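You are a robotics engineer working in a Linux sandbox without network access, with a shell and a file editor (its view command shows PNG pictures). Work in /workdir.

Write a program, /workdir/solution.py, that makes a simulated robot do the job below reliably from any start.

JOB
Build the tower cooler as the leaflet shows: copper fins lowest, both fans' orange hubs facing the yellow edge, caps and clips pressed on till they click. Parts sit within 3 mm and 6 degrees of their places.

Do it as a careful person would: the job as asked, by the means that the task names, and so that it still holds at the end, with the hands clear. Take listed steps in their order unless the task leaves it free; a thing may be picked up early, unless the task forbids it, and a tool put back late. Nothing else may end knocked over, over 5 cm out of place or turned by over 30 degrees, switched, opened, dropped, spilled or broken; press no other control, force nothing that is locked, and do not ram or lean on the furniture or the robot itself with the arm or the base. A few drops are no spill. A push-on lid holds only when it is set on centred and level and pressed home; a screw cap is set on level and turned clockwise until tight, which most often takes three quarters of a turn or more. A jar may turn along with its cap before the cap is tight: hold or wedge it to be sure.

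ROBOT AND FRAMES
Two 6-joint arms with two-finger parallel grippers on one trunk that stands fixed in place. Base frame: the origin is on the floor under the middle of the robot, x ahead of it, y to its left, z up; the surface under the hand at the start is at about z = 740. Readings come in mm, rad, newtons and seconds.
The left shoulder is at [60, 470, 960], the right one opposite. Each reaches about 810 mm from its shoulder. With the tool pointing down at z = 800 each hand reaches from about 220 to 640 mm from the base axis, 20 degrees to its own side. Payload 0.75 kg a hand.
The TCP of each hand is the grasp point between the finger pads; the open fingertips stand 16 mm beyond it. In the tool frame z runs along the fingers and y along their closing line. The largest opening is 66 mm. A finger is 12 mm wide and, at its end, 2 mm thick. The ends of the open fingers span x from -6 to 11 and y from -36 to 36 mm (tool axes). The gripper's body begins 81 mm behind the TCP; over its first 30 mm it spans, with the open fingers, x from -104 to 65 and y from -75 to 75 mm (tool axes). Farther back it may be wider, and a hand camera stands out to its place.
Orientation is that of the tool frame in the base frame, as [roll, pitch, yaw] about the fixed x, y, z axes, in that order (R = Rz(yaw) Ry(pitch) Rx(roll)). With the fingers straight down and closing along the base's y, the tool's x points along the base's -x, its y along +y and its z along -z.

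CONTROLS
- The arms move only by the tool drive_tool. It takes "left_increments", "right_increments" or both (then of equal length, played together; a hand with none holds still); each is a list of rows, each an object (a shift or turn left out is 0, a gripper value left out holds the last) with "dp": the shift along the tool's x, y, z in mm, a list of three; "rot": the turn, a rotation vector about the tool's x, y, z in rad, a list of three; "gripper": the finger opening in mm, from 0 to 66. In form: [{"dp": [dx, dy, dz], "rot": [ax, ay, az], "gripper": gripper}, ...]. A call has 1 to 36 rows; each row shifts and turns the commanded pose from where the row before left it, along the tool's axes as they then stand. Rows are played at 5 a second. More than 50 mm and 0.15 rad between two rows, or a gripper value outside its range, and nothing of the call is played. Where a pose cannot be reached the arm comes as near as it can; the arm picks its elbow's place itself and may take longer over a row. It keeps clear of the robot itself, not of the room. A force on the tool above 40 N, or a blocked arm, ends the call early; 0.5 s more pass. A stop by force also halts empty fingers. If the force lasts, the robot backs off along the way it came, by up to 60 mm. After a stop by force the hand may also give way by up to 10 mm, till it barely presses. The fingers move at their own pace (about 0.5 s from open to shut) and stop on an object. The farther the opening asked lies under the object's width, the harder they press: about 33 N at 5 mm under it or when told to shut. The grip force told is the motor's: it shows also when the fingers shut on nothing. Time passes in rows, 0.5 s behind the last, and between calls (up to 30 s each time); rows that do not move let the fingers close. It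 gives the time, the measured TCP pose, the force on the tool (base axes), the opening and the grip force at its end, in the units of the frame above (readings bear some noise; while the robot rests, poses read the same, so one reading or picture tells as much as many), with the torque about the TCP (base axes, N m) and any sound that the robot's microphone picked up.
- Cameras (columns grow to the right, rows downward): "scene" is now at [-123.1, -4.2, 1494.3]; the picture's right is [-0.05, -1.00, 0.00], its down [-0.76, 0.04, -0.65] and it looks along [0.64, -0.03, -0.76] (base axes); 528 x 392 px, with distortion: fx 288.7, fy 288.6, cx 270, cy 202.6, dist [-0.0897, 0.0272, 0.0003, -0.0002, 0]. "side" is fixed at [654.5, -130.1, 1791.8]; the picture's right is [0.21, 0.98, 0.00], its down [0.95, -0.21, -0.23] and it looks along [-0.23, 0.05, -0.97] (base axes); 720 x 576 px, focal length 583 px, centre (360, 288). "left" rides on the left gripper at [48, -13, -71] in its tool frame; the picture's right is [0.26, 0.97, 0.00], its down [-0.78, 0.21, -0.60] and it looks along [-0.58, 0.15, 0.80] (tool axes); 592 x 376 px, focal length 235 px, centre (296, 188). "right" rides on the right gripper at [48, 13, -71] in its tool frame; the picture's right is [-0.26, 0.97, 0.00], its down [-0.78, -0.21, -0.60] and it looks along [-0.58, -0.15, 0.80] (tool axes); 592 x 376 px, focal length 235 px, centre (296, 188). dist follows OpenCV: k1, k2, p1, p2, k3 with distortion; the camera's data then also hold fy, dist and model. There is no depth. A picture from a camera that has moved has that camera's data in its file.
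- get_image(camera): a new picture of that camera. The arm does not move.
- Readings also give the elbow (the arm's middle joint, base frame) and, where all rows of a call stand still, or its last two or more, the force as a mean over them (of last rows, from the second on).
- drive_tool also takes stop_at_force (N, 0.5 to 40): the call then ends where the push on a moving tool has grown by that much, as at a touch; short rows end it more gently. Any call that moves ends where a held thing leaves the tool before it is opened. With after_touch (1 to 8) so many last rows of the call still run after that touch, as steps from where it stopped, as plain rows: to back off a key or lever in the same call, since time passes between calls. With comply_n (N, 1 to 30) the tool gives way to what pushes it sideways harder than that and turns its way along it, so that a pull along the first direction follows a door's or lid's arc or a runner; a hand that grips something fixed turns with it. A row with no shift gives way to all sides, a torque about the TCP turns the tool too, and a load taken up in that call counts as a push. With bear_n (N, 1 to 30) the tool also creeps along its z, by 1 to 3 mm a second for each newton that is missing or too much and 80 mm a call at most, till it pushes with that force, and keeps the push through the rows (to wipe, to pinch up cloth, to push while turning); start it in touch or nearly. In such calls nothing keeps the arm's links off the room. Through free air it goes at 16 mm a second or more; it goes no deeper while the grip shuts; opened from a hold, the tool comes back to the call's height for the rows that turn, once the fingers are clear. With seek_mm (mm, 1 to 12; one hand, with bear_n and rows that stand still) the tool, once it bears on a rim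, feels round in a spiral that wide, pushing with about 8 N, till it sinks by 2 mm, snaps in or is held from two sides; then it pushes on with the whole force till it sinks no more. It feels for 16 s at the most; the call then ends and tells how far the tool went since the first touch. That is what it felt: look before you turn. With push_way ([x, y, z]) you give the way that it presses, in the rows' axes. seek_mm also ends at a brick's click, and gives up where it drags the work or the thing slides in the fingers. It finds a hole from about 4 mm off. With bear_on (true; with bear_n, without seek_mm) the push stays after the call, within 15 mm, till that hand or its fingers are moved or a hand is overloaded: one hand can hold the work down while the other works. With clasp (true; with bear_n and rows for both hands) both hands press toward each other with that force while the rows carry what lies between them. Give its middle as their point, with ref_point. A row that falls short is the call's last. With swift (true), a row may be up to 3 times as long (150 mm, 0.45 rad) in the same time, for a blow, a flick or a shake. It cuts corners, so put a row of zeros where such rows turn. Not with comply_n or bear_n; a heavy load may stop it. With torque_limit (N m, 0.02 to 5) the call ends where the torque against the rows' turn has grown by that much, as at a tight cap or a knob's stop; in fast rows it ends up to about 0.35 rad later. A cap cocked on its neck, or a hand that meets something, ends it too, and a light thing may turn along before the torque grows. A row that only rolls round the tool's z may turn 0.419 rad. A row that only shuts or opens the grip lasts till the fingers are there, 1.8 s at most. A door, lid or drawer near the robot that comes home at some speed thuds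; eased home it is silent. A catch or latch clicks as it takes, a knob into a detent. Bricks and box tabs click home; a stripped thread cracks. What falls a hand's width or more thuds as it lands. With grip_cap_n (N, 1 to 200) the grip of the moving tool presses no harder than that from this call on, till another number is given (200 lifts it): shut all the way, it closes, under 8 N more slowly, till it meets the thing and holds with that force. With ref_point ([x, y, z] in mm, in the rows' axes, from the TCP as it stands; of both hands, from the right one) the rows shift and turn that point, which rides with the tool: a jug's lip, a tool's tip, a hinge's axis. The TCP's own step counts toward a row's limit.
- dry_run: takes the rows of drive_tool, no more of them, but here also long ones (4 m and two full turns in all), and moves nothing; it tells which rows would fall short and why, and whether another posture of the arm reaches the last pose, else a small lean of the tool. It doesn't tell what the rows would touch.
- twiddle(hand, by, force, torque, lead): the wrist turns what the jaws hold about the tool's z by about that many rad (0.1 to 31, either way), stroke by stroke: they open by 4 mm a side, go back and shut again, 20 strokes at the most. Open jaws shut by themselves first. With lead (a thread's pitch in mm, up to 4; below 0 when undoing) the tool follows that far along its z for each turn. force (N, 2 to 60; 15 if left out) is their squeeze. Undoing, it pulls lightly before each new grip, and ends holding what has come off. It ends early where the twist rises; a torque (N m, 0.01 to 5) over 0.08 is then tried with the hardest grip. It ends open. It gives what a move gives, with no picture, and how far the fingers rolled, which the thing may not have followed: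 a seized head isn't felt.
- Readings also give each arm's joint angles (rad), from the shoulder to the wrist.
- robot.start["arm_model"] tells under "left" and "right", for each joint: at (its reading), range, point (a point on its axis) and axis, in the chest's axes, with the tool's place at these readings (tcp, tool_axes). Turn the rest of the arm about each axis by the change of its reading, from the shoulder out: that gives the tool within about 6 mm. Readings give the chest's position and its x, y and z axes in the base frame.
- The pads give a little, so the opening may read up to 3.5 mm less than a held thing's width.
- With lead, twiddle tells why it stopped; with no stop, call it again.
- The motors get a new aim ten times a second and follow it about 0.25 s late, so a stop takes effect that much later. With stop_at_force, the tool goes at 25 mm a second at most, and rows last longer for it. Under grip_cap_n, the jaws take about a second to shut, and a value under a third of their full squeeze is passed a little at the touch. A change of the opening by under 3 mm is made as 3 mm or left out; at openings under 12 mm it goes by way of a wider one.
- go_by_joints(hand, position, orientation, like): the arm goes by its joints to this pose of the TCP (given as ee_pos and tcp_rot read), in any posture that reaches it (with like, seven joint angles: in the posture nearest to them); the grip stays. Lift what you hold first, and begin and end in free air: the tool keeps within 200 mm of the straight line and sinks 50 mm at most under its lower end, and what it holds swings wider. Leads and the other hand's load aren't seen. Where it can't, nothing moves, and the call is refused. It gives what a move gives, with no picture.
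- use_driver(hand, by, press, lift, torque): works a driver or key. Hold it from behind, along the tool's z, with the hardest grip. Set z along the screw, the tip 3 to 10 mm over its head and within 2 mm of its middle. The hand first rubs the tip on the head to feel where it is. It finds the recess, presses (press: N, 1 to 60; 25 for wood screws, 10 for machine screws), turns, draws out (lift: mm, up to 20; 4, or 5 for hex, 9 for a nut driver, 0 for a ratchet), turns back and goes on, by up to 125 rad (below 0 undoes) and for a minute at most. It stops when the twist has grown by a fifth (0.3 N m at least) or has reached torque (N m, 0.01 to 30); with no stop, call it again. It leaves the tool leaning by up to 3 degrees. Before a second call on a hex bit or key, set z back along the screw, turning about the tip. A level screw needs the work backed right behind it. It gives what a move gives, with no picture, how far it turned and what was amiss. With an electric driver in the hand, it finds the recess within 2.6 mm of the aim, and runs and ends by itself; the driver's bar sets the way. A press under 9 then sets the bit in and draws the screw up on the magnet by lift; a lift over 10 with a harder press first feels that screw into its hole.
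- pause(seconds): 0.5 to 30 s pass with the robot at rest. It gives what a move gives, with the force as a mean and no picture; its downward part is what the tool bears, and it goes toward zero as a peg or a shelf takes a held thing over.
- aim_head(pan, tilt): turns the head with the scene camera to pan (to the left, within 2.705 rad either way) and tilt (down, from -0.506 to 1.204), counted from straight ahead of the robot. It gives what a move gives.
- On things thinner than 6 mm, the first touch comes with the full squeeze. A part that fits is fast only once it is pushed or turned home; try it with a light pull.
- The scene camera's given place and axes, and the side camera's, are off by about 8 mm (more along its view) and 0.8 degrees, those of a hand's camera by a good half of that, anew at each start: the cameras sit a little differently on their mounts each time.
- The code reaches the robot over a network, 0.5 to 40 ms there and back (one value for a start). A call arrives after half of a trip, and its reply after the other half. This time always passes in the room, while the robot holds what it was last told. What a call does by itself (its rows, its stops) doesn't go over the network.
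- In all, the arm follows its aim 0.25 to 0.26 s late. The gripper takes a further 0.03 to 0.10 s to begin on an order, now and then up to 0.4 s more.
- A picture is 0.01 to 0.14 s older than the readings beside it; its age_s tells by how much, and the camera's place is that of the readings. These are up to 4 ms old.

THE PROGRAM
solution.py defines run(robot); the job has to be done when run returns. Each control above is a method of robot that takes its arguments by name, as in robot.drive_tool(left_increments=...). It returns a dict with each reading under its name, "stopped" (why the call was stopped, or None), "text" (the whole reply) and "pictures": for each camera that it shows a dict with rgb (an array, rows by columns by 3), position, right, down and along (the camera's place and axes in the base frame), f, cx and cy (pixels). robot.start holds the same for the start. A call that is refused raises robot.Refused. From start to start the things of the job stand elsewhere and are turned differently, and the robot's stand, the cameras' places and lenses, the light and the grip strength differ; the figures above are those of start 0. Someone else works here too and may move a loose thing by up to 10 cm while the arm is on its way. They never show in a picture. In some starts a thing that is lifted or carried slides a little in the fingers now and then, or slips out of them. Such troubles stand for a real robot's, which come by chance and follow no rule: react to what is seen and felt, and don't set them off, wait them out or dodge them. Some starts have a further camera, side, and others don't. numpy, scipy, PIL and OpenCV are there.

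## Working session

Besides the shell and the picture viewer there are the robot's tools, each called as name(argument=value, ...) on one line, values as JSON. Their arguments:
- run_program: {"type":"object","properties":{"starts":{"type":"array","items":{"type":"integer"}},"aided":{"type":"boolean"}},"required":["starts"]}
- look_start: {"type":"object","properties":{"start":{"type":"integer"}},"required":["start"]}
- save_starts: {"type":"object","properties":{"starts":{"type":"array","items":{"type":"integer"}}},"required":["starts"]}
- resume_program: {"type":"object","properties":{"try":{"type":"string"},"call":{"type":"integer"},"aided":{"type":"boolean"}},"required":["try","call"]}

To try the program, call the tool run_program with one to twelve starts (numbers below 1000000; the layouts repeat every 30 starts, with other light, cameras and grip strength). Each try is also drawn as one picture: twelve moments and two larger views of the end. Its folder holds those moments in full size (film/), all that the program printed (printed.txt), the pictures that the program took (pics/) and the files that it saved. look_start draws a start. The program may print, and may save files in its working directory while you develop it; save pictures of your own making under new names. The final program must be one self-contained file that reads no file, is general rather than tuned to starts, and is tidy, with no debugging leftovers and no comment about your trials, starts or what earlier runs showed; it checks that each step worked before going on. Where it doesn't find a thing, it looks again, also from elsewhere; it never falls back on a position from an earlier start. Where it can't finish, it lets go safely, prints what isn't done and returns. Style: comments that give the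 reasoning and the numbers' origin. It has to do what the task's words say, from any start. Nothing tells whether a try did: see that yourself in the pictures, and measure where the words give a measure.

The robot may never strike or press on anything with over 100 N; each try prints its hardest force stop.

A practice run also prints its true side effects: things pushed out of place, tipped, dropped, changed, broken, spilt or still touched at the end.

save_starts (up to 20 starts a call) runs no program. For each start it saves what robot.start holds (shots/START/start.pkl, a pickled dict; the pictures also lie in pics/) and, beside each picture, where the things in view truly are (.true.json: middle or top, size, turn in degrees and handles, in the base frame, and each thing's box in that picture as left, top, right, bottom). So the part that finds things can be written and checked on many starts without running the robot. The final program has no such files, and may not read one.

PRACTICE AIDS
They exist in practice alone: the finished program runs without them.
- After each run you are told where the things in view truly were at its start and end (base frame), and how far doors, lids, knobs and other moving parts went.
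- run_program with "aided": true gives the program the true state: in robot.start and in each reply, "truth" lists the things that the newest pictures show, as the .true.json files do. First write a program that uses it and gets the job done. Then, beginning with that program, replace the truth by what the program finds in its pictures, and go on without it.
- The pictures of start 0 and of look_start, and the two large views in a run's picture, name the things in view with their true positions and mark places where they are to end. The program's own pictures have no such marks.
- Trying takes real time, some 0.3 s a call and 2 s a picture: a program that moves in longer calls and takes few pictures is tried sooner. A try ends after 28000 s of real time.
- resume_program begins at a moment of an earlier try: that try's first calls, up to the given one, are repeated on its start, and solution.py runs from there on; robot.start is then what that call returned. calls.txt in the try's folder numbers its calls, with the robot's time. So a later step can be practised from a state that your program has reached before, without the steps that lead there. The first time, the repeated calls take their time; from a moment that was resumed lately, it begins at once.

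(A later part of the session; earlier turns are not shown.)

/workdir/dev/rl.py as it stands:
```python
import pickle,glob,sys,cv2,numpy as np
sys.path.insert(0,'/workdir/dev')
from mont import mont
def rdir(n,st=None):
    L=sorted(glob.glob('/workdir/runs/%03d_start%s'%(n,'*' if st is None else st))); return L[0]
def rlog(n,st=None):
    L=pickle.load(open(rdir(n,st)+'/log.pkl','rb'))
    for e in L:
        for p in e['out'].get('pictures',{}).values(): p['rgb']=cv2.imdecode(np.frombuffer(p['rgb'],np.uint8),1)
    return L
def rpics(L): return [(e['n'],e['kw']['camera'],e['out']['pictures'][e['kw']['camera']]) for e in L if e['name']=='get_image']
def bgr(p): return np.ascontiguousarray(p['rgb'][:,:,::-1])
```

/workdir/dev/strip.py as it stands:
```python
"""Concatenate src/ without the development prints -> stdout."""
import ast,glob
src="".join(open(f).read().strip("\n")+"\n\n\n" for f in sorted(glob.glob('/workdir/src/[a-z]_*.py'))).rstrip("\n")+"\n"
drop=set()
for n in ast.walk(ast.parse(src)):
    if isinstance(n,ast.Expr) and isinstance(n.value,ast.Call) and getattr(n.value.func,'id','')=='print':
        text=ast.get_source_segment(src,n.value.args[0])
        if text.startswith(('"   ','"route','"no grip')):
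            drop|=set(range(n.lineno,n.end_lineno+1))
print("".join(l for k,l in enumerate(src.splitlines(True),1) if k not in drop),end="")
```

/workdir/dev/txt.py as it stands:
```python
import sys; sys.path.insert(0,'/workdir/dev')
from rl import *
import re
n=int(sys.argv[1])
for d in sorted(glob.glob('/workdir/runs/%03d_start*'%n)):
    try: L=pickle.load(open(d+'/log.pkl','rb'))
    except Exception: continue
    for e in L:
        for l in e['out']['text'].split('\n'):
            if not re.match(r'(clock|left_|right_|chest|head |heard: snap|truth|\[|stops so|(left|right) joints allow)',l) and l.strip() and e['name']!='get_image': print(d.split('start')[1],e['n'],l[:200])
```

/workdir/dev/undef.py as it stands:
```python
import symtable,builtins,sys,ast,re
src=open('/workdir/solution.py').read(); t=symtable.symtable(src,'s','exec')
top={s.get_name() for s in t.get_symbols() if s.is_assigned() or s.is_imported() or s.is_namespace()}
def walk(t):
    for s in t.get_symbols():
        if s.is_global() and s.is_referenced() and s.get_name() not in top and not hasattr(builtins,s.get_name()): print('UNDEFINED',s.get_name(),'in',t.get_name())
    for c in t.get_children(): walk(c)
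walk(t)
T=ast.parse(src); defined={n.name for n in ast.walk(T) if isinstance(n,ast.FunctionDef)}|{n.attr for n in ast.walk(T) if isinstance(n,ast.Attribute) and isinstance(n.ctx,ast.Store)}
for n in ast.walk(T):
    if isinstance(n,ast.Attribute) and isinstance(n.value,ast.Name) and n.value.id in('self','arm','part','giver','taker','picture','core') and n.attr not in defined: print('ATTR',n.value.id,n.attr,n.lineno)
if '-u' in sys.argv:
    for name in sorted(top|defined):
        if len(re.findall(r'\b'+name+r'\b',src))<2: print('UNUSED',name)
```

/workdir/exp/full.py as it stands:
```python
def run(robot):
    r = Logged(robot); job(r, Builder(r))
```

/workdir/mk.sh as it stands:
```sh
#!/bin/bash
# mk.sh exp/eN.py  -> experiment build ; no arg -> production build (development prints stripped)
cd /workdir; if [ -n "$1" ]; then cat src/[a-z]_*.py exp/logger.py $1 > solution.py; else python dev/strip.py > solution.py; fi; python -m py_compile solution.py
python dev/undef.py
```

```bash
cd /workdir && cat src/f_sight.py | cut -c1-200 | sed -n 1,75p; grep -n "def caps_in" -A75 src/f_sight.py | cut -c1-200; cat dev/capeval.py | cut -c1-200
```

```text
# ======================================================================================
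# Sighting parts anywhere in a picture: colours propose, edges decide.
# ======================================================================================
MAT = np.array([83.0, 142.0, 148.0])    # the mat's usual colour serves as the white balance


@functools.lru_cache(1)
def colours(picture):
    """Masks by name.  Hue is in degrees, saturation runs to 1 and value to 255."""
    def split(rgb):
        h, s, v = cv2.split(cv2.cvtColor(rgb, cv2.COLOR_RGB2HSV))
        return h, s, v, (h > 165) & (h < 200) & (s > 0.3) & (v > 50) & (picture.blind == 0)

    rgb = picture.image
    mat = split(rgb)[3]
    if mat.sum() > 1500:
        rgb = (rgb * MAT / np.median(rgb[mat], axis=0)).astype(np.float32)
    h, s, v, mat = split(rgb)
    warmth = (rgb[..., 0] - rgb[..., 2]) / (v + 1)
    copper = (h >= 11) & (h < 34) & (s > 0.38) & (v > 45)
    dark = (v < 55) | ((v < 110) & (s < 0.3))
    return {"mat": mat, "copper": copper, "dark": dark, "frame": dark | copper,
            "red": ((h > 340) | (h < 11)) & (s > 0.35) & (v > 45),
            "yellow": (h > 38) & (h < 75) & (s > 0.42) & (v > 110),
            "blue": (h > 208) & (h < 245) & (s > 0.42) & (v > 55),
            "grey": (v > 70) & (s < 0.25) & (warmth < 0.1), "pale": (v > 125) & (s < 0.25) & (warmth < 0.1)}


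def ring(x, y, z):
    points = lattice(np.linspace(-x, x, 6), np.linspace(-y, y, 5), z)
    return points[(np.abs(points[:, 0]) == x) | (np.abs(points[:, 1]) == y)]


def plate_paint(colour):
    return [(colour, True, lattice((-34, -25, -8, 8, 25, 34), (-16, -5, 5, 16), PLATE)), (colour, False, ring(47, 29, 4))]


# For each kind: (colour, whether it must be there or must not, points in the part's frame).
PAINT = {
    "copper": plate_paint("copper"), "aluminium": plate_paint("pale"), "cover": plate_paint("blue"),
    "cradle": [("pale", True, lattice((-38, -10, 10, 38), (-45, -18, 18, 45), 17)), ("pale", False, ring(53, 60, 11))],
    "core": [("copper", True, lattice((-32, 0, 32), (-13, 13), BLOCK_TOP)),
             ("yellow", True, lattice(np.linspace(-54, 54, 7), -51.5, 16)),
             ("dark", True, lattice((-57, 57), (-38, 34, 47), 16))],
    "fan": [("frame", True, np.vstack([lattice((-35, -18, 0, 18, 35), (-8, 8), 78), lattice((-35, 35), (-8, 8), (4, 14, 66))])),
            ("frame", False, np.vstack([ring(46, 18, 82), ring(46, 18, 0)]))],
    "clip": [("red", True, np.vstack([lattice(0, np.linspace(-47, 47, 7), 20), lattice(0, 0, (4, 8, 12))])),
             ("red", False, np.vstack([lattice(0, (-45, -25, 0, 25, 45), 33), lattice(0, (-30, -18, 18, 30), 6)]))]}
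# How each kind is found lying: packs lie on pegs in a tray, a clip on its side, where the
# socket props it up by 6 degrees.  Each is (pose, turn after which it looks the same).
RESTS = {"copper": (shift(z=TABLE + 15), np.pi), "aluminium": (shift(z=TABLE + 15), np.pi),
         "cover": (shift(z=TABLE), np.pi), "cradle": (shift(z=TABLE), np.pi), "core": (shift(z=TABLE), 2 * np.pi),
         "fan": (shift(z=TABLE), np.pi), "clip": (shift(z=TABLE + 10) @ turn(y=96 * DEG), 2 * np.pi)}
# And how else it may lie after a fall.
LEANING = [(turn(x=40 * DEG), 2 * np.pi), (turn(y=40 * DEG), 2 * np.pi)]
TUMBLES = {"fan": [(turn(x=90 * DEG), np.pi / 2), LEANING[0]], "clip": [(np.eye(4), np.pi), (turn(y=np.pi), np.pi)],
           "cradle": [(turn(x=np.pi), np.pi), (turn(x=90 * DEG), 2 * np.pi), (turn(y=90 * DEG), 2 * np.pi), *LEANING],
           **dict.fromkeys(PLATES, [(turn(x=90 * DEG), np.pi), *LEANING])}
Lie = collections.namedtuple("Lie", "rest period paint")
# The least share of edges and agreement of colours at which a sighting is believed.
PROOF = {"core": (0.66, 0.7), "cradle": (0.73, 0.72), "copper": (0.76, 0.8), "aluminium": (0.75, 0.82),
         "cover": (0.75, 0.8), "fan": (0.65, 0.7), "clip": (0.64, 0.82)}
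BENCH = lattice(np.arange(170, 800, 4), np.arange(-640, 520, 4), 0)


def painted(picture, patches, pose, slides=np.zeros((1, 3))):
    """For each slide of the pose, how well each patch agrees; what is out of sight counts half."""
    scores = []
    for colour, wanted, points in patches:
        pixels = picture.project(carry(pose, points) + slides[:, None])
        scores.append(np.where(picture.shows(pixels), picture.at(colours(picture)[colour], pixels) == wanted, 0.5).mean(1))
    return np.array(scores)


def lies_of(kind):
200:def caps_in(picture, grounds=()):
201-    """Fits for the pale blobs of a cap's size, on the bench or on one of the grounds (shape, pose).
202-    Each pins down only the line of sight."""
203-    masks = colours(picture)
204-    # In a fan's shadow a cap is not pale, but still a small grey island in the mat.
205-    _, islands, stats, _ = cv2.connectedComponentsWithStats((~masks["mat"]).astype(np.uint8))
206-    shaded = (stats[islands, cv2.CC_STAT_AREA] < 700) & masks["grey"]
207-    _, labels, stats, middles = cv2.connectedComponentsWithStats((masks["pale"] | shaded).astype(np.uint8))
208-    found = []
209-    for i in np.flatnonzero(stats[1:, cv2.CC_STAT_AREA] > 10) + 1:
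210-        x, y, w, h, _ = stats[i]
211-        blob = binary_fill_holes(np.pad(labels[y:y + h, x:x + w] == i, 1))      # upside down, a cap shows its dark hole
212-        area, place = blob.sum(), picture.on_plane(middles[i], TABLE + 12)
213-        for shape, pose in grounds:
214-            ray = np.linspace(picture.eye, place, 200)
215-            hits = ray[shape.depth(carry(inv(pose), ray - 10 * UP)) > 0]
216-            place = hits[0] if len(hits) else place
217-        sight = place - picture.eye
218-        scale = sight @ picture.camera[:3, 2] / picture.focal                 # mm per pixel
219-        size = area * scale ** 2 * (unit(sight) @ picture.camera[:3, 2])      # a cap shows 113 to 180 square mm
220-        radius = cv2.distanceTransform(blob.astype(np.uint8), cv2.DIST_L2, 5).max() * scale
221-        if (65 < size < 300 and radius > 3.8 and area > 0.5 * w * h and picture.shows(np.array([[x, y], [x + w, y + h]])).all()
222-                and (place[:2] > BENCH[0, :2]).all() and (place[:2] < BENCH[-1, :2]).all()):
223-            info = np.zeros((6, 6))
224-            info[:3, :3] = (np.eye(3) - np.outer(unit(sight), unit(sight))) / (1.0 + scale) ** 2
225-            found.append(Fit(shift(*place - 10 * UP), info, 0.8, 1.0))
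226-    return found
227-
228-
229-def tilt_of(pose):
230-    """Degrees: 0 for what is upright, 90 for what lies on its side, 180 for what is upside down."""
231-    return 90 * round(lean(pose) / (90 * DEG))
232-
233-
234-def cap_at(place, tilt, yaw=0.0):
235-    """The pose of a cap with its middle at this place."""
236-    return shift(*place) @ turn(z=yaw) @ turn(y=tilt * DEG) @ shift(z=-6)
237-
238-
239-def on_mat(kind, tilt):
240-    """How a part rests on the mat, upright or with this tilt."""
241-    if kind == "cap":
242-        return cap_at((0, 0, TABLE + 6), tilt)
243-    return shift(z=TABLE + 7.7) @ turn(y=96 * DEG) if kind == "clip" and tilt else shift(z=TABLE)
244-
245-
246-def grounded(kind, pose):
247-    """The pose with the lowest face square on the mat, if it is within 15 degrees and 8 mm of that; else None."""
248-    up = pose[2, :3]
249-    square = pose @ turn(*np.cross(np.sign(up) * (np.abs(up) > np.cos(15 * DEG)), up))
250-    square = shift(*(centre_of(kind, pose) - centre_of(kind, square))[:2], TABLE - corners_of(kind, square)[:, 2].min()) @ square
251-    near = np.abs(up).max() > np.cos(15 * DEG) and abs(centre_of(kind, square) - centre_of(kind, pose))[2] < 8
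252-    return square if near and kind != "clip" else None
253-
254-
255-def cap_merit(picture, fit):
256-    """From above, a cap on its side is nearly a square.  But its highlights run along its
257-    axis, and its open end is dark."""
258-    pose, eye = fit.pose, carry(inv(fit.pose), picture.eye) - (0, 0, 6)
259-    facing = unit(eye)[2]
260-    grey = picture.image.sum(2)
261-    side = carry(pose, 6 * unit(eye * (1, 1, 0)) + lattice((-2, 0, 2), (-2, 0, 2), (3, 5, 7, 9)))
262-    axis = unit(picture.project(side[0] + pose[:3, 2]) - picture.project(side[0]))
263-    slopes = np.stack([picture.at(slope, picture.project(side)).sum(1) for slope in picture.slopes], 1)
264-    stripes = 1 - 2 * ((slopes @ axis) ** 2).sum() / ((slopes ** 2).sum() + 1) if abs(facing) < 0.7 else 0.0
265-    end = 12.3 * (facing > 0)
266-    centre = picture.at(grey, picture.project(carry(pose, lattice((-1, 1), (-1, 1), end)))).mean()
267-    rim = picture.at(grey, picture.project(carry(pose, np.c_[circle(0, 0, 4.4), np.full(20, end)]))).mean()
268-    hole = np.clip((0.85 - centre / (rim + 1)) / 0.15, -1, 1) if abs(facing) > 0.4 else 0.0
269-    return fit.share + 0.12 * min(stripes, 0.3) - 0.1 * np.sign(facing) * hole
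270-
271-
272-def cap_near(picture, expected, reach):
273-    """Fits of a cap near the expected one, however it lies.  So small a thing tells its distance badly,
274-    so there is one for each height that it may rest at: as expected, on the mat, or on a plate 8 mm thick."""
275-    shape, place, fits = SHAPES["cap"], carry(expected, (0, 0, 6)), []
exec(open('/workdir/dev/capdbg.py').read().split("if __name__")[0])
import random
old=colours
def without(picture):
    c=old(picture); c['grey']=c['pale']; return c
variants={'old':without,'new':old}
tot={k:np.zeros(3,int) for k in variants}
for run in map(int,sys.argv[1].split(',')):
  for d in sorted(glob.glob('/workdir/runs/%03d_start*'%run)):
    st=int(d.split('start')[-1]); n=min(int(f.split('_')[-1][:-4]) for f in glob.glob(d+'/state_*.pkl'))
    ns=set(range(15,n))|(set(range(632,720)) if st==421 else set(range(590,720)) if st==418 else set())
    for b,arm,e,pic in pictures(run,st,n,ns):
        if arm.opening>5: continue
        caps=np.array([t['centre'] for t in e['out'].get('truth') or [] if t['name']=='pipe cap' and t['centre'][2]<770]).reshape(-1,3)
        u=pic.project(caps) if len(caps) else np.zeros((0,2))
        row=[]
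        for k,f in variants.items():
            colours=f; fits=caps_in(pic); at=[pic.project(x.pose[:3,3]+8*UP) for x in fits]
            hit=sum(any(norm(a-c)<9 for a in at) for c in u); false=[x for a,x in zip(at,fits) if not any(norm(a-c)<9 for c in u)]
            r=np.array([hit,len(false),sum(b.mat[cells(x.pose[:3,3])] for x in false)]); tot[k]+=r; row.append(hit)
        if len(set(row))>1 and os.environ.get('V'): say(st,e['n'],row)
for k in tot: say(k,tot[k])
```

```bash
cd /workdir && sed -i "s/c=old(picture); c\['grey'\]/c=dict(old(picture)); c['grey']/" dev/capeval.py && (timeout 550 python dev/capeval.py 80 2>&1 | tail -5 | cut -c1-200) & 
cd /workdir && timeout 540 python dev/mock.py none 0 20 2>&1 | cut -c1-200 | tail -22; wait
```

```text
old [320 149  26]
new [329 149  26]
none 0 (65, 90)  site 385,-37 acts 20 pushes 0 t12 ok 
none 1 (66, 91)  site 355,-18 acts 28 pushes 0 t20 ok 
none 2 (70, 122)  site 355,-21 acts 28 pushes 1 t25 ok 
none 3 (70, 153)  site 346,0 acts 28 pushes 0 t21 ok 
none 4 (69, 124)  site 336,-8 acts 26 pushes 0 t15 ok 
none 5 (66, 95)  site 328,6 acts 23 pushes 0 t17 ok 
none 6 (66, 96)  site 350,10 acts 26 pushes 0 t21 ok 
none 7 (69, 127)  site 338,-9 acts 27 pushes 0 t14 ok 
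none 8 (66, 98)  site 302,-32 acts 28 pushes 0 t16 ok 
none 9 (66, 99)  site 332,2 acts 26 pushes 0 t16 ok 
none 10 (70, 130)  site 345,-16 acts 26 pushes 0 t17 ok 
none 11 (63, 71)  site 352,8 acts 25 pushes 0 t18 ok 
none 12 (66, 102)  site 325,2 acts 27 pushes 0 t18 ok 
none 13 (70, 133)  site 333,7 acts 25 pushes 0 t17 ok 
none 14 (63, 74)  site 355,-34 acts 25 pushes 0 t15 ok 
none 15 (70, 135)  site 331,-7 acts 25 pushes 0 t13 ok 
none 16 (68, 106)  site 321,-1 acts 20 pushes 0 t7 ok 
none 17 (68, 107)  site 353,6 acts 26 pushes 0 t20 ok 
none 18 (70, 138)  site 347,2 acts 22 pushes 0 t13 ok 
none 19 (68, 109)  site 320,-39 acts 20 pushes 0 t7 ok 
```

```bash
cd /workdir && cp -r src src_v17 && ./mk.sh exp/full.py
```

```text
(no output)
```

run_program(starts=[421,418,326,417,419,420,422,423,424,425,427,428], aided=true)

```text
start 421: the program ran to its end; ended at 1150 s after 801 calls; force stops 0; side effects: none; picture: runs/081_start421/film.png
truly, at the start (base frame, mm): cooler core middle [597.0, -41.0, 796.0], turned 175.0 degrees; fan cradle middle [335.0, -31.0, 751.0], turned 8.0 degrees; copper fin pack middle [442.0, 138.0, 759.0], turned -76.0 degrees; copper fin pack middle [489.0, 261.0, 759.0], turned -76.0 degrees; aluminium fin pack middle [343.0, 225.0, 759.0], turned -76.0 degrees; aluminium fin pack middle [515.0, 156.0, 759.0], turned -76.0 degrees; aluminium fin pack middle [369.0, 120.0, 759.0], turned -76.0 degrees; aluminium fin pack middle [416.0, 243.0, 759.0], turned -76.0 degrees; top cover middle [463.0, 16.0, 744.0], turned 15.0 degrees; cooler fan middle [469.0, -147.0, 780.0], turned -164.0 degrees; cooler fan middle [338.0, -441.0, 780.0], turned -17.0 degrees; pipe cap middle [590.0, -175.0, 746.0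], turned -111.0 degrees; pipe cap middle [558.0, -264.0, 746.0], turned 145.0 degrees; pipe cap middle [497.0, -221.0, 746.0], turned -50.0 degrees; pipe cap middle [660.0, -212.0, 746.0], turned 79.0 degrees; fan clip middle [313.0, -286.0, 754.0], turned 38.0 degrees
truly, at the end (base frame, mm): cooler core middle [348.0, -21.0, 796.0], turned -179.0 degrees; fan cradle middle [348.0, -22.0, 779.0], turned 2.0 degrees; copper fin pack middle [348.0, -21.0, 788.0], turned 2.0 degrees; copper fin pack middle [348.0, -21.0, 797.0], turned 2.0 degrees; aluminium fin pack middle [349.0, -21.0, 814.0], turned 2.0 degrees; aluminium fin pack middle [349.0, -21.0, 822.0], turned 2.0 degrees; aluminium fin pack middle [348.0, -21.0, 805.0], turned 2.0 degrees; aluminium fin pack middle [349.0, -21.0, 830.0], turned 1.0 degrees; top cover middle [349.0, -21.0, 839.0], turned 1.0 degrees; cooler fan middle [347.0, 14.0, 817.0], turned -178.0 degrees; cooler fan middle [349.0, -57.0, 817.0], turned -179.0 degrees; pipe cap middle [331.0, -10.0, 850.0], turned -65.0 degrees; pipe cap middle [365.0, -9.0, 850.0], turned 170.0 degrees; pipe cap middle [366.0, -33.0, 850.0], turned -100.0 degrees; pipe cap middle [332.0, -34.0, 850.0], turned 121.0 degrees; fan clip middle [314.0, -22.0, 856.0], turned 1.0 degrees
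610 Once more, as the right arm stopped in row 7 (right hand): the held thing left the tool.
801 built 16 cpu 95

start 418: the program ran to its end; ended at 1298 s after 843 calls; force stops 0; side effects: none; picture: runs/081_start418/film.png
truly, at the start (base frame, mm): cooler core middle [504.0, 59.0, 796.0], turned 71.0 degrees; fan cradle middle [324.0, -60.0, 751.0], turned 131.0 degrees; copper fin pack middle [428.0, 259.0, 759.0], turned -112.0 degrees; copper fin pack middle [537.0, 332.0, 759.0], turned -112.0 degrees; aluminium fin pack middle [398.0, 388.0, 759.0], turned -112.0 degrees; aluminium fin pack middle [497.0, 232.0, 759.0], turned -112.0 degrees; aluminium fin pack middle [358.0, 287.0, 759.0], turned -112.0 degrees; aluminium fin pack middle [468.0, 360.0, 759.0], turned -112.0 degrees; top cover middle [539.0, -97.0, 744.0], turned -104.0 degrees; cooler fan middle [531.0, -236.0, 780.0], turned 44.0 degrees; cooler fan middle [439.0, -99.0, 780.0], turned 114.0 degrees; pipe cap middle [392.0, -330.0, 746.0], turned -159.0 degrees; pipe cap middle [378.0, -264.0, 754.0], turned 44.0 degrees; pipe cap middle [546.0, -97.0, 754.0], turned 17.0 degrees; pipe cap middle [275.0, -170.0, 746.0], turned -145.0 degrees; fan clip middle [679.0, -201.0, 746.0], turned 128.0 degrees
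truly, at the end (base frame, mm): cooler core middle [340.0, 19.0, 796.0], turned 71.0 degrees; fan cradle middle [340.0, 18.0, 779.0], turned -109.0 degrees; copper fin pack middle [340.0, 18.0, 788.0], turned -109.0 degrees; copper fin pack middle [340.0, 18.0, 797.0], turned 71.0 degrees; aluminium fin pack middle [340.0, 18.0, 822.0], turned 71.0 degrees; aluminium fin pack middle [340.0, 18.0, 814.0], turned -109.0 degrees; aluminium fin pack middle [340.0, 18.0, 805.0], turned -109.0 degrees; aluminium fin pack middle [340.0, 18.0, 830.0], turned 71.0 degrees; top cover middle [340.0, 19.0, 839.0], turned -109.0 degrees; cooler fan middle [373.0, 7.0, 817.0], turned 71.0 degrees; cooler fan middle [306.0, 29.0, 817.0], turned 71.0 degrees; pipe cap middle [334.0, 39.0, 850.0], turned 114.0 degrees; pipe cap middle [346.0, -1.0, 850.0], turned 72.0 degrees; pipe cap middle [357.0, 31.0, 850.0], turned 39.0 degrees; pipe cap middle [323.0, 7.0, 850.0], turned -150.0 degrees; fan clip middle [351.0, 51.0, 856.0], turned 71.0 degrees
55 Once more, as the cradle is not where it was.
587 Once more, as the cap lies otherwise than it seemed.
621 Once more, as the left arm fell short.
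843 built 16 cpu 106

start 326: the program ran to its end; ended at 1039 s after 699 calls; force stops 0; side effects: none; picture: runs/081_start326/film.png
truly, at the start (base frame, mm): cooler core middle [462.0, -34.0, 796.0], turned -93.0 degrees; fan cradle middle [610.0, -23.0, 751.0], turned -3.0 degrees; copper fin pack middle [445.0, 144.0, 759.0], turned -80.0 degrees; copper fin pack middle [500.0, 263.0, 759.0], turned -80.0 degrees; aluminium fin pack middle [352.0, 237.0, 759.0], turned -80.0 degrees; aluminium fin pack middle [519.0, 157.0, 759.0], turned -80.0 degrees; aluminium fin pack middle [371.0, 131.0, 759.0], turned -80.0 degrees; aluminium fin pack middle [426.0, 250.0, 759.0], turned -80.0 degrees; top cover middle [568.0, -398.0, 744.0], turned 132.0 degrees; cooler fan middle [370.0, -172.0, 780.0], turned -12.0 degrees; cooler fan middle [692.0, -295.0, 780.0], turned -123.0 degrees; pipe cap middle [582.0, -180.0, 746.0], turned 66.0 degrees; pipe cap middle [488.0, -190.0, 746.0], turned 174.0 degrees; pipe cap middle [346.0, -426.0, 746.0], turned -6.0 degrees; pipe cap middle [620.0, -178.0, 746.0], turned -5.0 degrees; fan clip middle [288.0, -5.0, 746.0], turned 178.0 degrees
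truly, at the end (base frame, mm): cooler core middle [329.0, -8.0, 796.0], turned -78.0 degrees; fan cradle middle [329.0, -8.0, 779.0], turned 101.0 degrees; copper fin pack middle [329.0, -8.0, 788.0], turned -79.0 degrees; copper fin pack middle [329.0, -8.0, 797.0], turned -79.0 degrees; aluminium fin pack middle [329.0, -8.0, 814.0], turned -79.0 degrees; aluminium fin pack middle [329.0, -8.0, 822.0], turned -79.0 degrees; aluminium fin pack middle [329.0, -8.0, 805.0], turned -79.0 degrees; aluminium fin pack middle [329.0, -8.0, 830.0], turned -79.0 degrees; top cover middle [329.0, -8.0, 839.0], turned -79.0 degrees; cooler fan middle [295.0, -15.0, 817.0], turned -79.0 degrees; cooler fan middle [363.0, -1.0, 817.0], turned -79.0 degrees; pipe cap middle [337.0, 11.0, 850.0], turned 93.0 degrees; pipe cap middle [313.0, 6.0, 850.0], turned -160.0 degrees; pipe cap middle [320.0, -27.0, 850.0], turned 31.0 degrees; pipe cap middle [344.0, -22.0, 850.0], turned 21.0 degrees; fan clip middle [322.0, 25.0, 856.0], turned 102.0 degrees
120 Once more, as the core is not where it was.
529 Once more, as the right arm stopped in row 6 (right hand): the held thing left the tool.
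699 built 16 cpu 85

start 417: the program ran to its end; ended at 1097 s after 745 calls; force stops 0; side effects: none; picture: runs/081_start417/film.png
truly, at the start (base frame, mm): cooler core middle [546.0, 22.0, 796.0], turned -179.0 degrees; fan cradle middle [453.0, -144.0, 751.0], turned -92.0 degrees; copper fin pack middle [393.0, 164.0, 759.0], turned -97.0 degrees; copper fin pack middle [481.0, 261.0, 759.0], turned -97.0 degrees; aluminium fin pack middle [332.0, 281.0, 759.0], turned -97.0 degrees; aluminium fin pack middle [467.0, 154.0, 759.0], turned -97.0 degrees; aluminium fin pack middle [318.0, 174.0, 759.0], turned -97.0 degrees; aluminium fin pack middle [407.0, 271.0, 759.0], turned -97.0 degrees; top cover middle [389.0, -5.0, 744.0], turned -129.0 degrees; cooler fan middle [578.0, -168.0, 780.0], turned -45.0 degrees; cooler fan middle [587.0, -362.0, 780.0], turned -31.0 degrees; pipe cap middle [290.0, -203.0, 746.0], turned -142.0 degrees; pipe cap middle [375.0, -332.0, 746.0], turned -95.0 degrees; pipe cap middle [651.0, -217.0, 746.0], turned 131.0 degrees; pipe cap middle [598.0, -280.0, 746.0], turned -111.0 degrees; fan clip middle [429.0, -278.0, 754.0], turned 87.0 degrees
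truly, at the end (base frame, mm): cooler core middle [359.0, -4.0, 796.0], turned -160.0 degrees; fan cradle middle [359.0, -5.0, 779.0], turned -160.0 degrees; copper fin pack middle [359.0, -5.0, 788.0], turned 20.0 degrees; copper fin pack middle [359.0, -5.0, 797.0], turned 19.0 degrees; aluminium fin pack middle [359.0, -5.0, 822.0], turned 20.0 degrees; aluminium fin pack middle [359.0, -4.0, 814.0], turned 19.0 degrees; aluminium fin pack middle [359.0, -5.0, 805.0], turned 20.0 degrees; top cover middle [359.0, -4.0, 839.0], turned -161.0 degrees; cooler fan middle [371.0, -38.0, 817.0], turned -161.0 degrees; cooler fan middle [347.0, 28.0, 817.0], turned -161.0 degrees; pipe cap middle [371.0, 13.0, 850.0], turned -119.0 degrees; pipe cap middle [347.0, -21.0, 850.0], turned -84.0 degrees; pipe cap middle [379.0, -10.0, 850.0], turned 134.0 degrees; pipe cap middle [339.0, 1.0, 850.0], turned -63.0 degrees; fan clip middle [327.0, -16.0, 856.0], turned 19.0 degrees; fan clip middle [391.0, 7.0, 856.0], turned -161.0 degrees
481 Once more, as the cap lies otherwise than it seemed.
745 built 16 cpu 82

start 419: the program ran to its end; ended at 1011 s after 704 calls; force stops 0; side effects: none; picture: runs/081_start419/film.png
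truly, at the start (base frame, mm): cooler core middle [416.0, -22.0, 796.0], turned -104.0 degrees; fan cradle middle [428.0, -186.0, 751.0], turned -180.0 degrees; copper fin pack middle [410.0, 150.0, 759.0], turned -83.0 degrees; copper fin pack middle [472.0, 266.0, 759.0], turned -83.0 degrees; aluminium fin pack middle [323.0, 248.0, 759.0], turned -83.0 degrees; aluminium fin pack middle [485.0, 159.0, 759.0], turned -83.0 degrees; aluminium fin pack middle [336.0, 141.0, 759.0], turned -83.0 degrees; aluminium fin pack middle [397.0, 257.0, 759.0], turned -83.0 degrees; top cover middle [560.0, -27.0, 744.0], turned 7.0 degrees; cooler fan middle [523.0, -271.0, 780.0], turned 73.0 degrees; cooler fan middle [527.0, -378.0, 780.0], turned 75.0 degrees; pipe cap middle [444.0, -435.0, 746.0], turned 101.0 degrees; pipe cap middle [535.0, -9.0, 754.0], turned 178.0 degrees; pipe cap middle [533.0, -171.0, 746.0], turned 172.0 degrees; pipe cap middle [545.0, -36.0, 754.0], turned -113.0 degrees; fan clip middle [281.0, -353.0, 746.0], turned -28.0 degrees
truly, at the end (base frame, mm): cooler core middle [342.0, -4.0, 796.0], turned -101.0 degrees; fan cradle middle [342.0, -4.0, 779.0], turned -101.0 degrees; copper fin pack middle [342.0, -4.0, 788.0], turned -101.0 degrees; copper fin pack middle [342.0, -4.0, 797.0], turned -101.0 degrees; aluminium fin pack middle [342.0, -4.0, 814.0], turned -101.0 degrees; aluminium fin pack middle [342.0, -4.0, 822.0], turned -101.0 degrees; aluminium fin pack middle [342.0, -4.0, 805.0], turned -101.0 degrees; aluminium fin pack middle [342.0, -4.0, 830.0], turned -101.0 degrees; top cover middle [342.0, -4.0, 839.0], turned 79.0 degrees; cooler fan middle [376.0, -11.0, 817.0], turned -101.0 degrees; cooler fan middle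 [307.0, 2.0, 817.0], turned -101.0 degrees; pipe cap middle [357.0, 10.0, 850.0], turned 172.0 degrees; pipe cap middle [333.0, 15.0, 850.0], turned -149.0 degrees; pipe cap middle [327.0, -18.0, 850.0], turned -154.0 degrees; pipe cap middle [350.0, -23.0, 850.0], turned -87.0 degrees; fan clip middle [349.0, 29.0, 856.0], turned -102.0 degrees
84 Once more, as the core is not where it was.
136 Once more, as the right arm stopped in row 17 (right hand): the held thing left the tool.
704 built 16 cpu 88

start 420: the program ran to its end; ended at 919 s after 642 calls; force stops 0; side effects: none; picture: runs/081_start420/film.png
truly, at the start (base frame, mm): cooler core middle [403.0, -77.0, 796.0], turned -84.0 degrees; fan cradle middle [518.0, -254.0, 751.0], turned -66.0 degrees; copper fin pack middle [432.0, 110.0, 759.0], turned -79.0 degrees; copper fin pack middle [485.0, 231.0, 759.0], turned -79.0 degrees; aluminium fin pack middle [338.0, 202.0, 759.0], turned -79.0 degrees; aluminium fin pack middle [506.0, 125.0, 759.0], turned -79.0 degrees; aluminium fin pack middle [359.0, 96.0, 759.0], turned -79.0 degrees; aluminium fin pack middle [411.0, 216.0, 759.0], turned -79.0 degrees; top cover middle [566.0, -87.0, 744.0], turned 158.0 degrees; cooler fan middle [311.0, -354.0, 780.0], turned -81.0 degrees; cooler fan middle [697.0, -383.0, 780.0], turned -149.0 degrees; pipe cap middle [460.0, -477.0, 754.0], turned -30.0 degrees; pipe cap middle [699.0, -233.0, 746.0], turned 47.0 degrees; pipe cap middle [387.0, -494.0, 746.0], turned -125.0 degrees; pipe cap middle [360.0, -434.0, 746.0], turned -169.0 degrees; fan clip middle [461.0, -392.0, 754.0], turned 172.0 degrees
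truly, at the end (base frame, mm): cooler core middle [379.0, -39.0, 796.0], turned -83.0 degrees; fan cradle middle [378.0, -40.0, 779.0], turned -83.0 degrees; copper fin pack middle [379.0, -40.0, 788.0], turned -83.0 degrees; copper fin pack middle [379.0, -40.0, 797.0], turned -83.0 degrees; aluminium fin pack middle [379.0, -39.0, 822.0], turned -83.0 degrees; aluminium fin pack middle [379.0, -40.0, 814.0], turned -83.0 degrees; aluminium fin pack middle [379.0, -40.0, 805.0], turned -83.0 degrees; aluminium fin pack middle [379.0, -39.0, 830.0], turned -83.0 degrees; top cover middle [379.0, -39.0, 839.0], turned -83.0 degrees; cooler fan middle [344.0, -44.0, 817.0], turned -83.0 degrees; cooler fan middle [413.0, -36.0, 817.0], turned -83.0 degrees; pipe cap middle [365.0, -24.0, 850.0], turned 24.0 degrees; pipe cap middle [393.0, -55.0, 850.0], turned 26.0 degrees; pipe cap middle [369.0, -58.0, 850.0], turned -67.0 degrees; pipe cap middle [389.0, -21.0, 850.0], turned -132.0 degrees; fan clip middle [383.0, -73.0, 856.0], turned -83.0 degrees
134 Once more, as the left arm stopped in row 5 (left hand): the held thing left the tool.
642 built 16 cpu 81

start 422: the program ran to its end; ended at 1134 s after 787 calls; force stops 0; side effects: none; picture: runs/081_start422/film.png
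truly, at the start (base frame, mm): cooler core middle [501.0, 58.0, 796.0], turned 112.0 degrees; fan cradle middle [476.0, -90.0, 751.0], turned -92.0 degrees; copper fin pack middle [491.0, 247.0, 759.0], turned -83.0 degrees; copper fin pack middle [552.0, 363.0, 759.0], turned -83.0 degrees; aluminium fin pack middle [403.0, 345.0, 759.0], turned -83.0 degrees; aluminium fin pack middle [565.0, 256.0, 759.0], turned -83.0 degrees; aluminium fin pack middle [416.0, 238.0, 759.0], turned -83.0 degrees; aluminium fin pack middle [478.0, 354.0, 759.0], turned -83.0 degrees; top cover middle [671.0, -102.0, 744.0], turned 107.0 degrees; cooler fan middle [551.0, -282.0, 780.0], turned 92.0 degrees; cooler fan middle [327.0, -76.0, 780.0], turned 156.0 degrees; pipe cap middle [279.0, 77.0, 746.0], turned -112.0 degrees; pipe cap middle [335.0, -256.0, 746.0], turned 106.0 degrees; pipe cap middle [345.0, -206.0, 746.0], turned 73.0 degrees; pipe cap middle [614.0, -88.0, 746.0], turned 170.0 degrees; fan clip middle [681.0, -242.0, 746.0], turned -162.0 degrees
truly, at the end (base frame, mm): cooler core middle [348.0, -15.0, 796.0], turned 166.0 degrees; fan cradle middle [348.0, -16.0, 779.0], turned 166.0 degrees; copper fin pack middle [348.0, -15.0, 788.0], turned -15.0 degrees; copper fin pack middle [348.0, -15.0, 797.0], turned -15.0 degrees; aluminium fin pack middle [348.0, -15.0, 822.0], turned -15.0 degrees; aluminium fin pack middle [348.0, -15.0, 814.0], turned -15.0 degrees; aluminium fin pack middle [348.0, -15.0, 805.0], turned -15.0 degrees; aluminium fin pack middle [348.0, -15.0, 830.0], turned -15.0 degrees; top cover middle [348.0, -15.0, 839.0], turned -15.0 degrees; cooler fan middle [339.0, -49.0, 817.0], turned 165.0 degrees; cooler fan middle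 [357.0, 19.0, 817.0], turned 166.0 degrees; pipe cap middle [362.0, -31.0, 850.0], turned -158.0 degrees; pipe cap middle [335.0, 1.0, 850.0], turned 135.0 degrees; pipe cap middle [368.0, -8.0, 850.0], turned 86.0 degrees; pipe cap middle [329.0, -22.0, 850.0], turned 117.0 degrees; fan clip middle [315.0, -6.0, 856.0], turned -15.0 degrees
698 Once more, as the clip is not where it was.
787 built 16 cpu 100

start 423: the program ran to its end; ended at 1046 s after 701 calls; force stops 0; side effects: none; picture: runs/081_start423/film.png
truly, at the start (base frame, mm): cooler core middle [586.0, 35.0, 796.0], turned 95.0 degrees; fan cradle middle [440.0, -36.0, 751.0], turned 67.0 degrees; copper fin pack middle [464.0, 210.0, 759.0], turned -81.0 degrees; copper fin pack middle [522.0, 328.0, 759.0], turned -81.0 degrees; aluminium fin pack middle [374.0, 305.0, 759.0], turned -81.0 degrees; aluminium fin pack middle [538.0, 221.0, 759.0], turned -81.0 degrees; aluminium fin pack middle [390.0, 198.0, 759.0], turned -81.0 degrees; aluminium fin pack middle [448.0, 316.0, 759.0], turned -81.0 degrees; top cover middle [577.0, -125.0, 744.0], turned -114.0 degrees; cooler fan middle [347.0, -157.0, 780.0], turned -87.0 degrees; cooler fan middle [570.0, -364.0, 780.0], turned -15.0 degrees; pipe cap middle [514.0, -148.0, 746.0], turned -174.0 degrees; pipe cap middle [640.0, -230.0, 746.0], turned 138.0 degrees; pipe cap middle [564.0, -120.0, 754.0], turned 49.0 degrees; pipe cap middle [643.0, -275.0, 746.0], turned 112.0 degrees; fan clip middle [559.0, -263.0, 746.0], turned -12.0 degrees
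truly, at the end (base frame, mm): cooler core middle [341.0, 6.0, 796.0], turned 95.0 degrees; fan cradle middle [341.0, 5.0, 779.0], turned 96.0 degrees; copper fin pack middle [341.0, 5.0, 788.0], turned -85.0 degrees; copper fin pack middle [341.0, 5.0, 797.0], turned -84.0 degrees; aluminium fin pack middle [341.0, 5.0, 814.0], turned -85.0 degrees; aluminium fin pack middle [341.0, 5.0, 822.0], turned -85.0 degrees; aluminium fin pack middle [341.0, 5.0, 805.0], turned -84.0 degrees; aluminium fin pack middle [341.0, 5.0, 830.0], turned -85.0 degrees; top cover middle [341.0, 6.0, 839.0], turned -84.0 degrees; cooler fan middle [306.0, 1.0, 817.0], turned 95.0 degrees; cooler fan middle [376.0, 8.0, 817.0], turned 96.0 degrees; pipe cap middle [352.0, 24.0, 850.0], turned -64.0 degrees; pipe cap middle [328.0, 21.0, 850.0], turned 171.0 degrees; pipe cap middle [355.0, -10.0, 850.0], turned 82.0 degrees; pipe cap middle [331.0, -13.0, 850.0], turned 164.0 degrees; fan clip middle [338.0, 39.0, 856.0], turned 96.0 degrees
701 built 16 cpu 85

start 424: the program ran to its end; ended at 1071 s after 736 calls; force stops 0; side effects: none; picture: runs/081_start424/film.png
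truly, at the start (base frame, mm): cooler core middle [495.0, 22.0, 796.0], turned -87.0 degrees; fan cradle middle [338.0, -137.0, 751.0], turned -112.0 degrees; copper fin pack middle [390.0, 203.0, 759.0], turned -119.0 degrees; copper fin pack middle [507.0, 261.0, 759.0], turned -119.0 degrees; aluminium fin pack middle [376.0, 333.0, 759.0], turned -119.0 degrees; aluminium fin pack middle [456.0, 167.0, 759.0], turned -119.0 degrees; aluminium fin pack middle [324.0, 238.0, 759.0], turned -119.0 degrees; aluminium fin pack middle [442.0, 297.0, 759.0], turned -119.0 degrees; top cover middle [504.0, -113.0, 744.0], turned -67.0 degrees; cooler fan middle [649.0, -336.0, 780.0], turned -100.0 degrees; cooler fan middle [593.0, -251.0, 780.0], turned -174.0 degrees; pipe cap middle [652.0, -175.0, 746.0], turned 163.0 degrees; pipe cap middle [524.0, -331.0, 746.0], turned 13.0 degrees; pipe cap middle [589.0, -161.0, 746.0], turned -89.0 degrees; pipe cap middle [379.0, -6.0, 746.0], turned -31.0 degrees; fan clip middle [467.0, -199.0, 746.0], turned -93.0 degrees
truly, at the end (base frame, mm): cooler core middle [328.0, 8.0, 796.0], turned -92.0 degrees; fan cradle middle [328.0, 8.0, 779.0], turned -91.0 degrees; copper fin pack middle [328.0, 8.0, 788.0], turned -91.0 degrees; copper fin pack middle [328.0, 8.0, 797.0], turned 89.0 degrees; aluminium fin pack middle [328.0, 8.0, 822.0], turned 88.0 degrees; aluminium fin pack middle [328.0, 8.0, 814.0], turned -92.0 degrees; aluminium fin pack middle [328.0, 8.0, 805.0], turned -92.0 degrees; aluminium fin pack middle [328.0, 8.0, 830.0], turned 88.0 degrees; top cover middle [328.0, 9.0, 839.0], turned -91.0 degrees; cooler fan middle [363.0, 8.0, 817.0], turned -91.0 degrees; cooler fan middle [293.0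, 9.0, 817.0], turned -92.0 degrees; pipe cap middle [339.0, -9.0, 850.0], turned -151.0 degrees; pipe cap middle [316.0, 26.0, 850.0], turned 58.0 degrees; pipe cap middle [340.0, 25.0, 850.0], turned -57.0 degrees; pipe cap middle [315.0, -8.0, 850.0], turned -61.0 degrees; fan clip middle [327.0, -26.0, 856.0], turned -91.0 degrees
96 Once more, as the clip is not where it was.
736 built 16 cpu 88

start 425: the program ran to its end; ended at 896 s after 610 calls; force stops 0; side effects: none; picture: runs/081_start425/film.png
truly, at the start (base frame, mm): cooler core middle [383.0, 85.0, 796.0], turned -90.0 degrees; fan cradle middle [318.0, -66.0, 751.0], turned -96.0 degrees; copper fin pack middle [508.0, 258.0, 759.0], turned -84.0 degrees; copper fin pack middle [572.0, 373.0, 759.0], turned -84.0 degrees; aluminium fin pack middle [422.0, 358.0, 759.0], turned -84.0 degrees; aluminium fin pack middle [582.0, 266.0, 759.0], turned -84.0 degrees; aluminium fin pack middle [433.0, 250.0, 759.0], turned -84.0 degrees; aluminium fin pack middle [497.0, 365.0, 759.0], turned -84.0 degrees; top cover middle [272.0, -222.0, 744.0], turned -114.0 degrees; cooler fan middle [522.0, -267.0, 780.0], turned -87.0 degrees; cooler fan middle [536.0, -180.0, 780.0], turned 165.0 degrees; pipe cap middle [603.0, -40.0, 746.0], turned -95.0 degrees; pipe cap middle [438.0, -17.0, 746.0], turned -9.0 degrees; pipe cap middle [561.0, 52.0, 746.0], turned 78.0 degrees; pipe cap middle [437.0, -49.0, 746.0], turned -7.0 degrees; fan clip middle [298.0, -185.0, 752.0], turned 68.0 degrees
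truly, at the end (base frame, mm): cooler core middle [332.0, 16.0, 796.0], turned -92.0 degrees; fan cradle middle [333.0, 16.0, 779.0], turned 89.0 degrees; copper fin pack middle [333.0, 16.0, 788.0], turned -91.0 degrees; copper fin pack middle [333.0, 16.0, 797.0], turned -92.0 degrees; aluminium fin pack middle [333.0, 16.0, 822.0], turned -92.0 degrees; aluminium fin pack middle [332.0, 16.0, 814.0], turned -92.0 degrees; aluminium fin pack middle [332.0, 16.0, 805.0], turned -91.0 degrees; aluminium fin pack middle [333.0, 16.0, 830.0], turned -91.0 degrees; top cover middle [333.0, 17.0, 839.0], turned -92.0 degrees; cooler fan middle [368.0, 16.0, 817.0], turned -91.0 degrees; cooler fan middle [297.0, 17.0, 817.0], turned -91.0 degrees; pipe cap middle [344.0, -1.0, 850.0], turned -33.0 degrees; pipe cap middle [320.0, 0.0, 850.0], turned 5.0 degrees; pipe cap middle [345.0, 33.0, 850.0], turned 62.0 degrees; pipe cap middle [321.0, 34.0, 850.0], turned 6.0 degrees; fan clip middle [333.0, 50.0, 856.0], turned -91.0 degrees
610 built 16 cpu 76

start 427: the program ran to its end; ended at 1186 s after 801 calls; force stops 0; side effects: none; picture: runs/081_start427/film.png
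truly, at the start (base frame, mm): cooler core middle [494.0, -109.0, 796.0], turned -91.0 degrees; fan cradle middle [314.0, 47.0, 751.0], turned 180.0 degrees; copper fin pack middle [527.0, 93.0, 759.0], turned -76.0 degrees; copper fin pack middle [574.0, 216.0, 759.0], turned -76.0 degrees; aluminium fin pack middle [428.0, 180.0, 759.0], turned -76.0 degrees; aluminium fin pack middle [600.0, 111.0, 759.0], turned -76.0 degrees; aluminium fin pack middle [455.0, 75.0, 759.0], turned -76.0 degrees; aluminium fin pack middle [501.0, 198.0, 759.0], turned -76.0 degrees; top cover middle [657.0, -224.0, 744.0], turned 43.0 degrees; cooler fan middle [731.0, -374.0, 780.0], turned 166.0 degrees; cooler fan middle [645.0, -412.0, 780.0], turned -85.0 degrees; pipe cap middle [373.0, -137.0, 746.0], turned 79.0 degrees; pipe cap middle [490.0, -202.0, 746.0], turned -6.0 degrees; pipe cap middle [581.0, -322.0, 746.0], turned -14.0 degrees; pipe cap middle [422.0, -297.0, 754.0], turned -78.0 degrees; fan clip middle [648.0, -95.0, 746.0], turned -152.0 degrees
truly, at the end (base frame, mm): cooler core middle [461.0, -107.0, 796.0], turned -93.0 degrees; fan cradle middle [461.0, -107.0, 779.0], turned -93.0 degrees; copper fin pack middle [461.0, -107.0, 788.0], turned -93.0 degrees; copper fin pack middle [461.0, -107.0, 797.0], turned -93.0 degrees; aluminium fin pack middle [461.0, -107.0, 822.0], turned -93.0 degrees; aluminium fin pack middle [461.0, -107.0, 814.0], turned -93.0 degrees; aluminium fin pack middle [461.0, -107.0, 805.0], turned 87.0 degrees; aluminium fin pack middle [461.0, -107.0, 830.0], turned 87.0 degrees; top cover middle [461.0, -107.0, 839.0], turned 87.0 degrees; cooler fan middle [496.0, -110.0, 817.0], turned -93.0 degrees; cooler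 fan middle [425.0, -106.0, 817.0], turned -93.0 degrees; pipe cap middle [472.0, -124.0, 850.0], turned 149.0 degrees; pipe cap middle [474.0, -90.0, 850.0], turned -40.0 degrees; pipe cap middle [450.0, -89.0, 850.0], turned 13.0 degrees; pipe cap middle [448.0, -123.0, 850.0], turned -67.0 degrees; fan clip middle [459.0, -141.0, 856.0], turned 87.0 degrees
305 Once more, as the right arm stopped in row 13 (right hand): the held thing left the tool.
350 Once more, as the left arm stopped in row 27 (left hand): the held thing left the tool.
501 Once more, as the right arm stopped in row 7 (right hand): the held thing left the tool.
650 Once more, as the clip is not where it was.
704 Once more, as the clip is not where it was.
801 built 16 cpu 99

start 428: the program ran to its end; ended at 1096 s after 755 calls; force stops 0; side effects: none; picture: runs/081_start428/film.png
truly, at the start (base frame, mm): cooler core middle [499.0, -94.0, 796.0], turned -165.0 degrees; fan cradle middle [407.0, -229.0, 751.0], turned -94.0 degrees; copper fin pack middle [448.0, 112.0, 759.0], turned -68.0 degrees; copper fin pack middle [478.0, 240.0, 759.0], turned -68.0 degrees; aluminium fin pack middle [339.0, 184.0, 759.0], turned -68.0 degrees; aluminium fin pack middle [518.0, 140.0, 759.0], turned -68.0 degrees; aluminium fin pack middle [379.0, 84.0, 759.0], turned -68.0 degrees; aluminium fin pack middle [408.0, 212.0, 759.0], turned -68.0 degrees; top cover middle [261.0, -344.0, 744.0], turned -7.0 degrees; cooler fan middle [522.0, -231.0, 780.0], turned 152.0 degrees; cooler fan middle [531.0, -347.0, 780.0], turned -67.0 degrees; pipe cap middle [453.0, -480.0, 746.0], turned -171.0 degrees; pipe cap middle [645.0, -362.0, 746.0], turned 119.0 degrees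; pipe cap middle [360.0, -74.0, 746.0], turned -41.0 degrees; pipe cap middle [570.0, -415.0, 746.0], turned 88.0 degrees; fan clip middle [381.0, -302.0, 750.0], turned 90.0 degrees
truly, at the end (base frame, mm): cooler core middle [302.0, -39.0, 796.0], turned 178.0 degrees; fan cradle middle [302.0, -39.0, 779.0], turned 178.0 degrees; copper fin pack middle [302.0, -39.0, 788.0], turned -3.0 degrees; copper fin pack middle [302.0, -39.0, 797.0], turned -3.0 degrees; aluminium fin pack middle [301.0, -39.0, 814.0], turned -2.0 degrees; aluminium fin pack middle [302.0, -39.0, 830.0], turned -2.0 degrees; aluminium fin pack middle [302.0, -39.0, 805.0], turned -2.0 degrees; aluminium fin pack middle [302.0, -39.0, 822.0], turned -2.0 degrees; top cover middle [302.0, -39.0, 839.0], turned -2.0 degrees; cooler fan middle [304.0, -4.0, 817.0], turned 178.0 degrees; cooler fan middle [300.0, -74.0, 817.0], turned 178.0 degrees; pipe cap middle [319.0, -28.0, 850.0], turned -111.0 degrees; pipe cap middle [284.0, -50.0, 850.0], turned 163.0 degrees; pipe cap middle [285.0, -26.0, 850.0], turned -16.0 degrees; pipe cap middle [318.0, -52.0, 850.0], turned 164.0 degrees; fan clip middle [268.0, -38.0, 856.0], turned 177.0 degrees
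755 built 16 cpu 87
```

```bash
cd /workdir && grep -n -E "^(6[012][0-9]) " runs/081_start418/debug.txt | cut -c1-200 | head -40; sed -n '615,624p' runs/081_start418/calls.txt | cut -c1-260
```

```text
615 957.7 s drive_tool
616 958.4 s drive_tool
617 960.0 s drive_tool
618 961.9 s drive_tool
619 961.9 s get_image
620 969.7 s drive_tool
621 970.8 s drive_tool
622 972.1 s drive_tool
623 973.5 s drive_tool
624 981.8 s drive_tool
```

```bash
cd /workdir && python dev/txt.py 81 2>&1 | cut -c1-330 | head -30; python dev/end.py 81 2>&1 | cut -c1-200 | head -30
```

```text
326 529 stopped in row 6 (right hand): the held thing left the tool; the commanded pose is now the measured one
418 265 stopped in row 8 (right hand): the held thing left the tool; the commanded pose is now the measured one
418 279 stopped in row 8 (right hand): the held thing left the tool; the commanded pose is now the measured one
418 621 left hand out of reach, approached as far as the arm can: row 2 (row 2: the arm would meet the robot's body; short by 15.0 mm and 0.017 rad)
419 136 heard: thud
419 136 stopped in row 17 (right hand): the held thing left the tool; the commanded pose is now the measured one
420 134 stopped in row 5 (left hand): the held thing left the tool; the commanded pose is now the measured one
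421 136 stopped in row 8 (left hand): the held thing left the tool; the commanded pose is now the measured one
421 243 stopped in row 8 (left hand): the held thing left the tool; the commanded pose is now the measured one
421 610 heard: thud
421 610 stopped in row 7 (right hand): the held thing left the tool; the commanded pose is now the measured one
422 116 stopped in row 8 (right hand): the held thing left the tool; the commanded pose is now the measured one
422 131 stopped in row 8 (left hand): the held thing left the tool; the commanded pose is now the measured one
422 176 stopped in row 8 (right hand): the held thing left the tool; the commanded pose is now the measured one
422 190 stopped in row 8 (right hand): the held thing left the tool; the commanded pose is now the measured one
422 204 stopped in row 8 (right hand): the held thing left the tool; the commanded pose is now the measured one
422 218 stopped in row 8 (right hand): the held thing left the tool; the commanded pose is now the measured one
425 135 stopped in row 11 (right hand): the held thing left the tool; the commanded pose is now the measured one
427 305 stopped in row 13 (right hand): the held thing left the tool; the commanded pose is now the measured one
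427 350 heard: thud
427 350 stopped in row 27 (left hand): the held thing left the tool; the commanded pose is now the measured one
427 501 stopped in row 7 (right hand): the held thing left the tool; the commanded pose is now the measured one
428 90 stopped in row 5 (left hand): the held thing left the tool; the commanded pose is now the measured one
428 202 stopped in row 8 (right hand): the held thing left the tool; the commanded pose is now the measured one
428 233 stopped in row 8 (left hand): the held thing left the tool; the commanded pose is now the measured one
081_start326 699 calls 2 troubles []
081_start417 745 calls 1 troubles []
081_start418 843 calls 3 troubles []
081_start419 704 calls 2 troubles []
081_start420 642 calls 1 troubles []
081_start421 801 calls 1 troubles []
081_start422 787 calls 1 troubles []
081_start423 701 calls 0 troubles []
081_start424 736 calls 1 troubles []
081_start425 610 calls 0 troubles []
081_start427 801 calls 5 troubles [('aluminium fin pack', np.float64(0.0), 0.0, 180)]
081_start428 755 calls 0 troubles []
```

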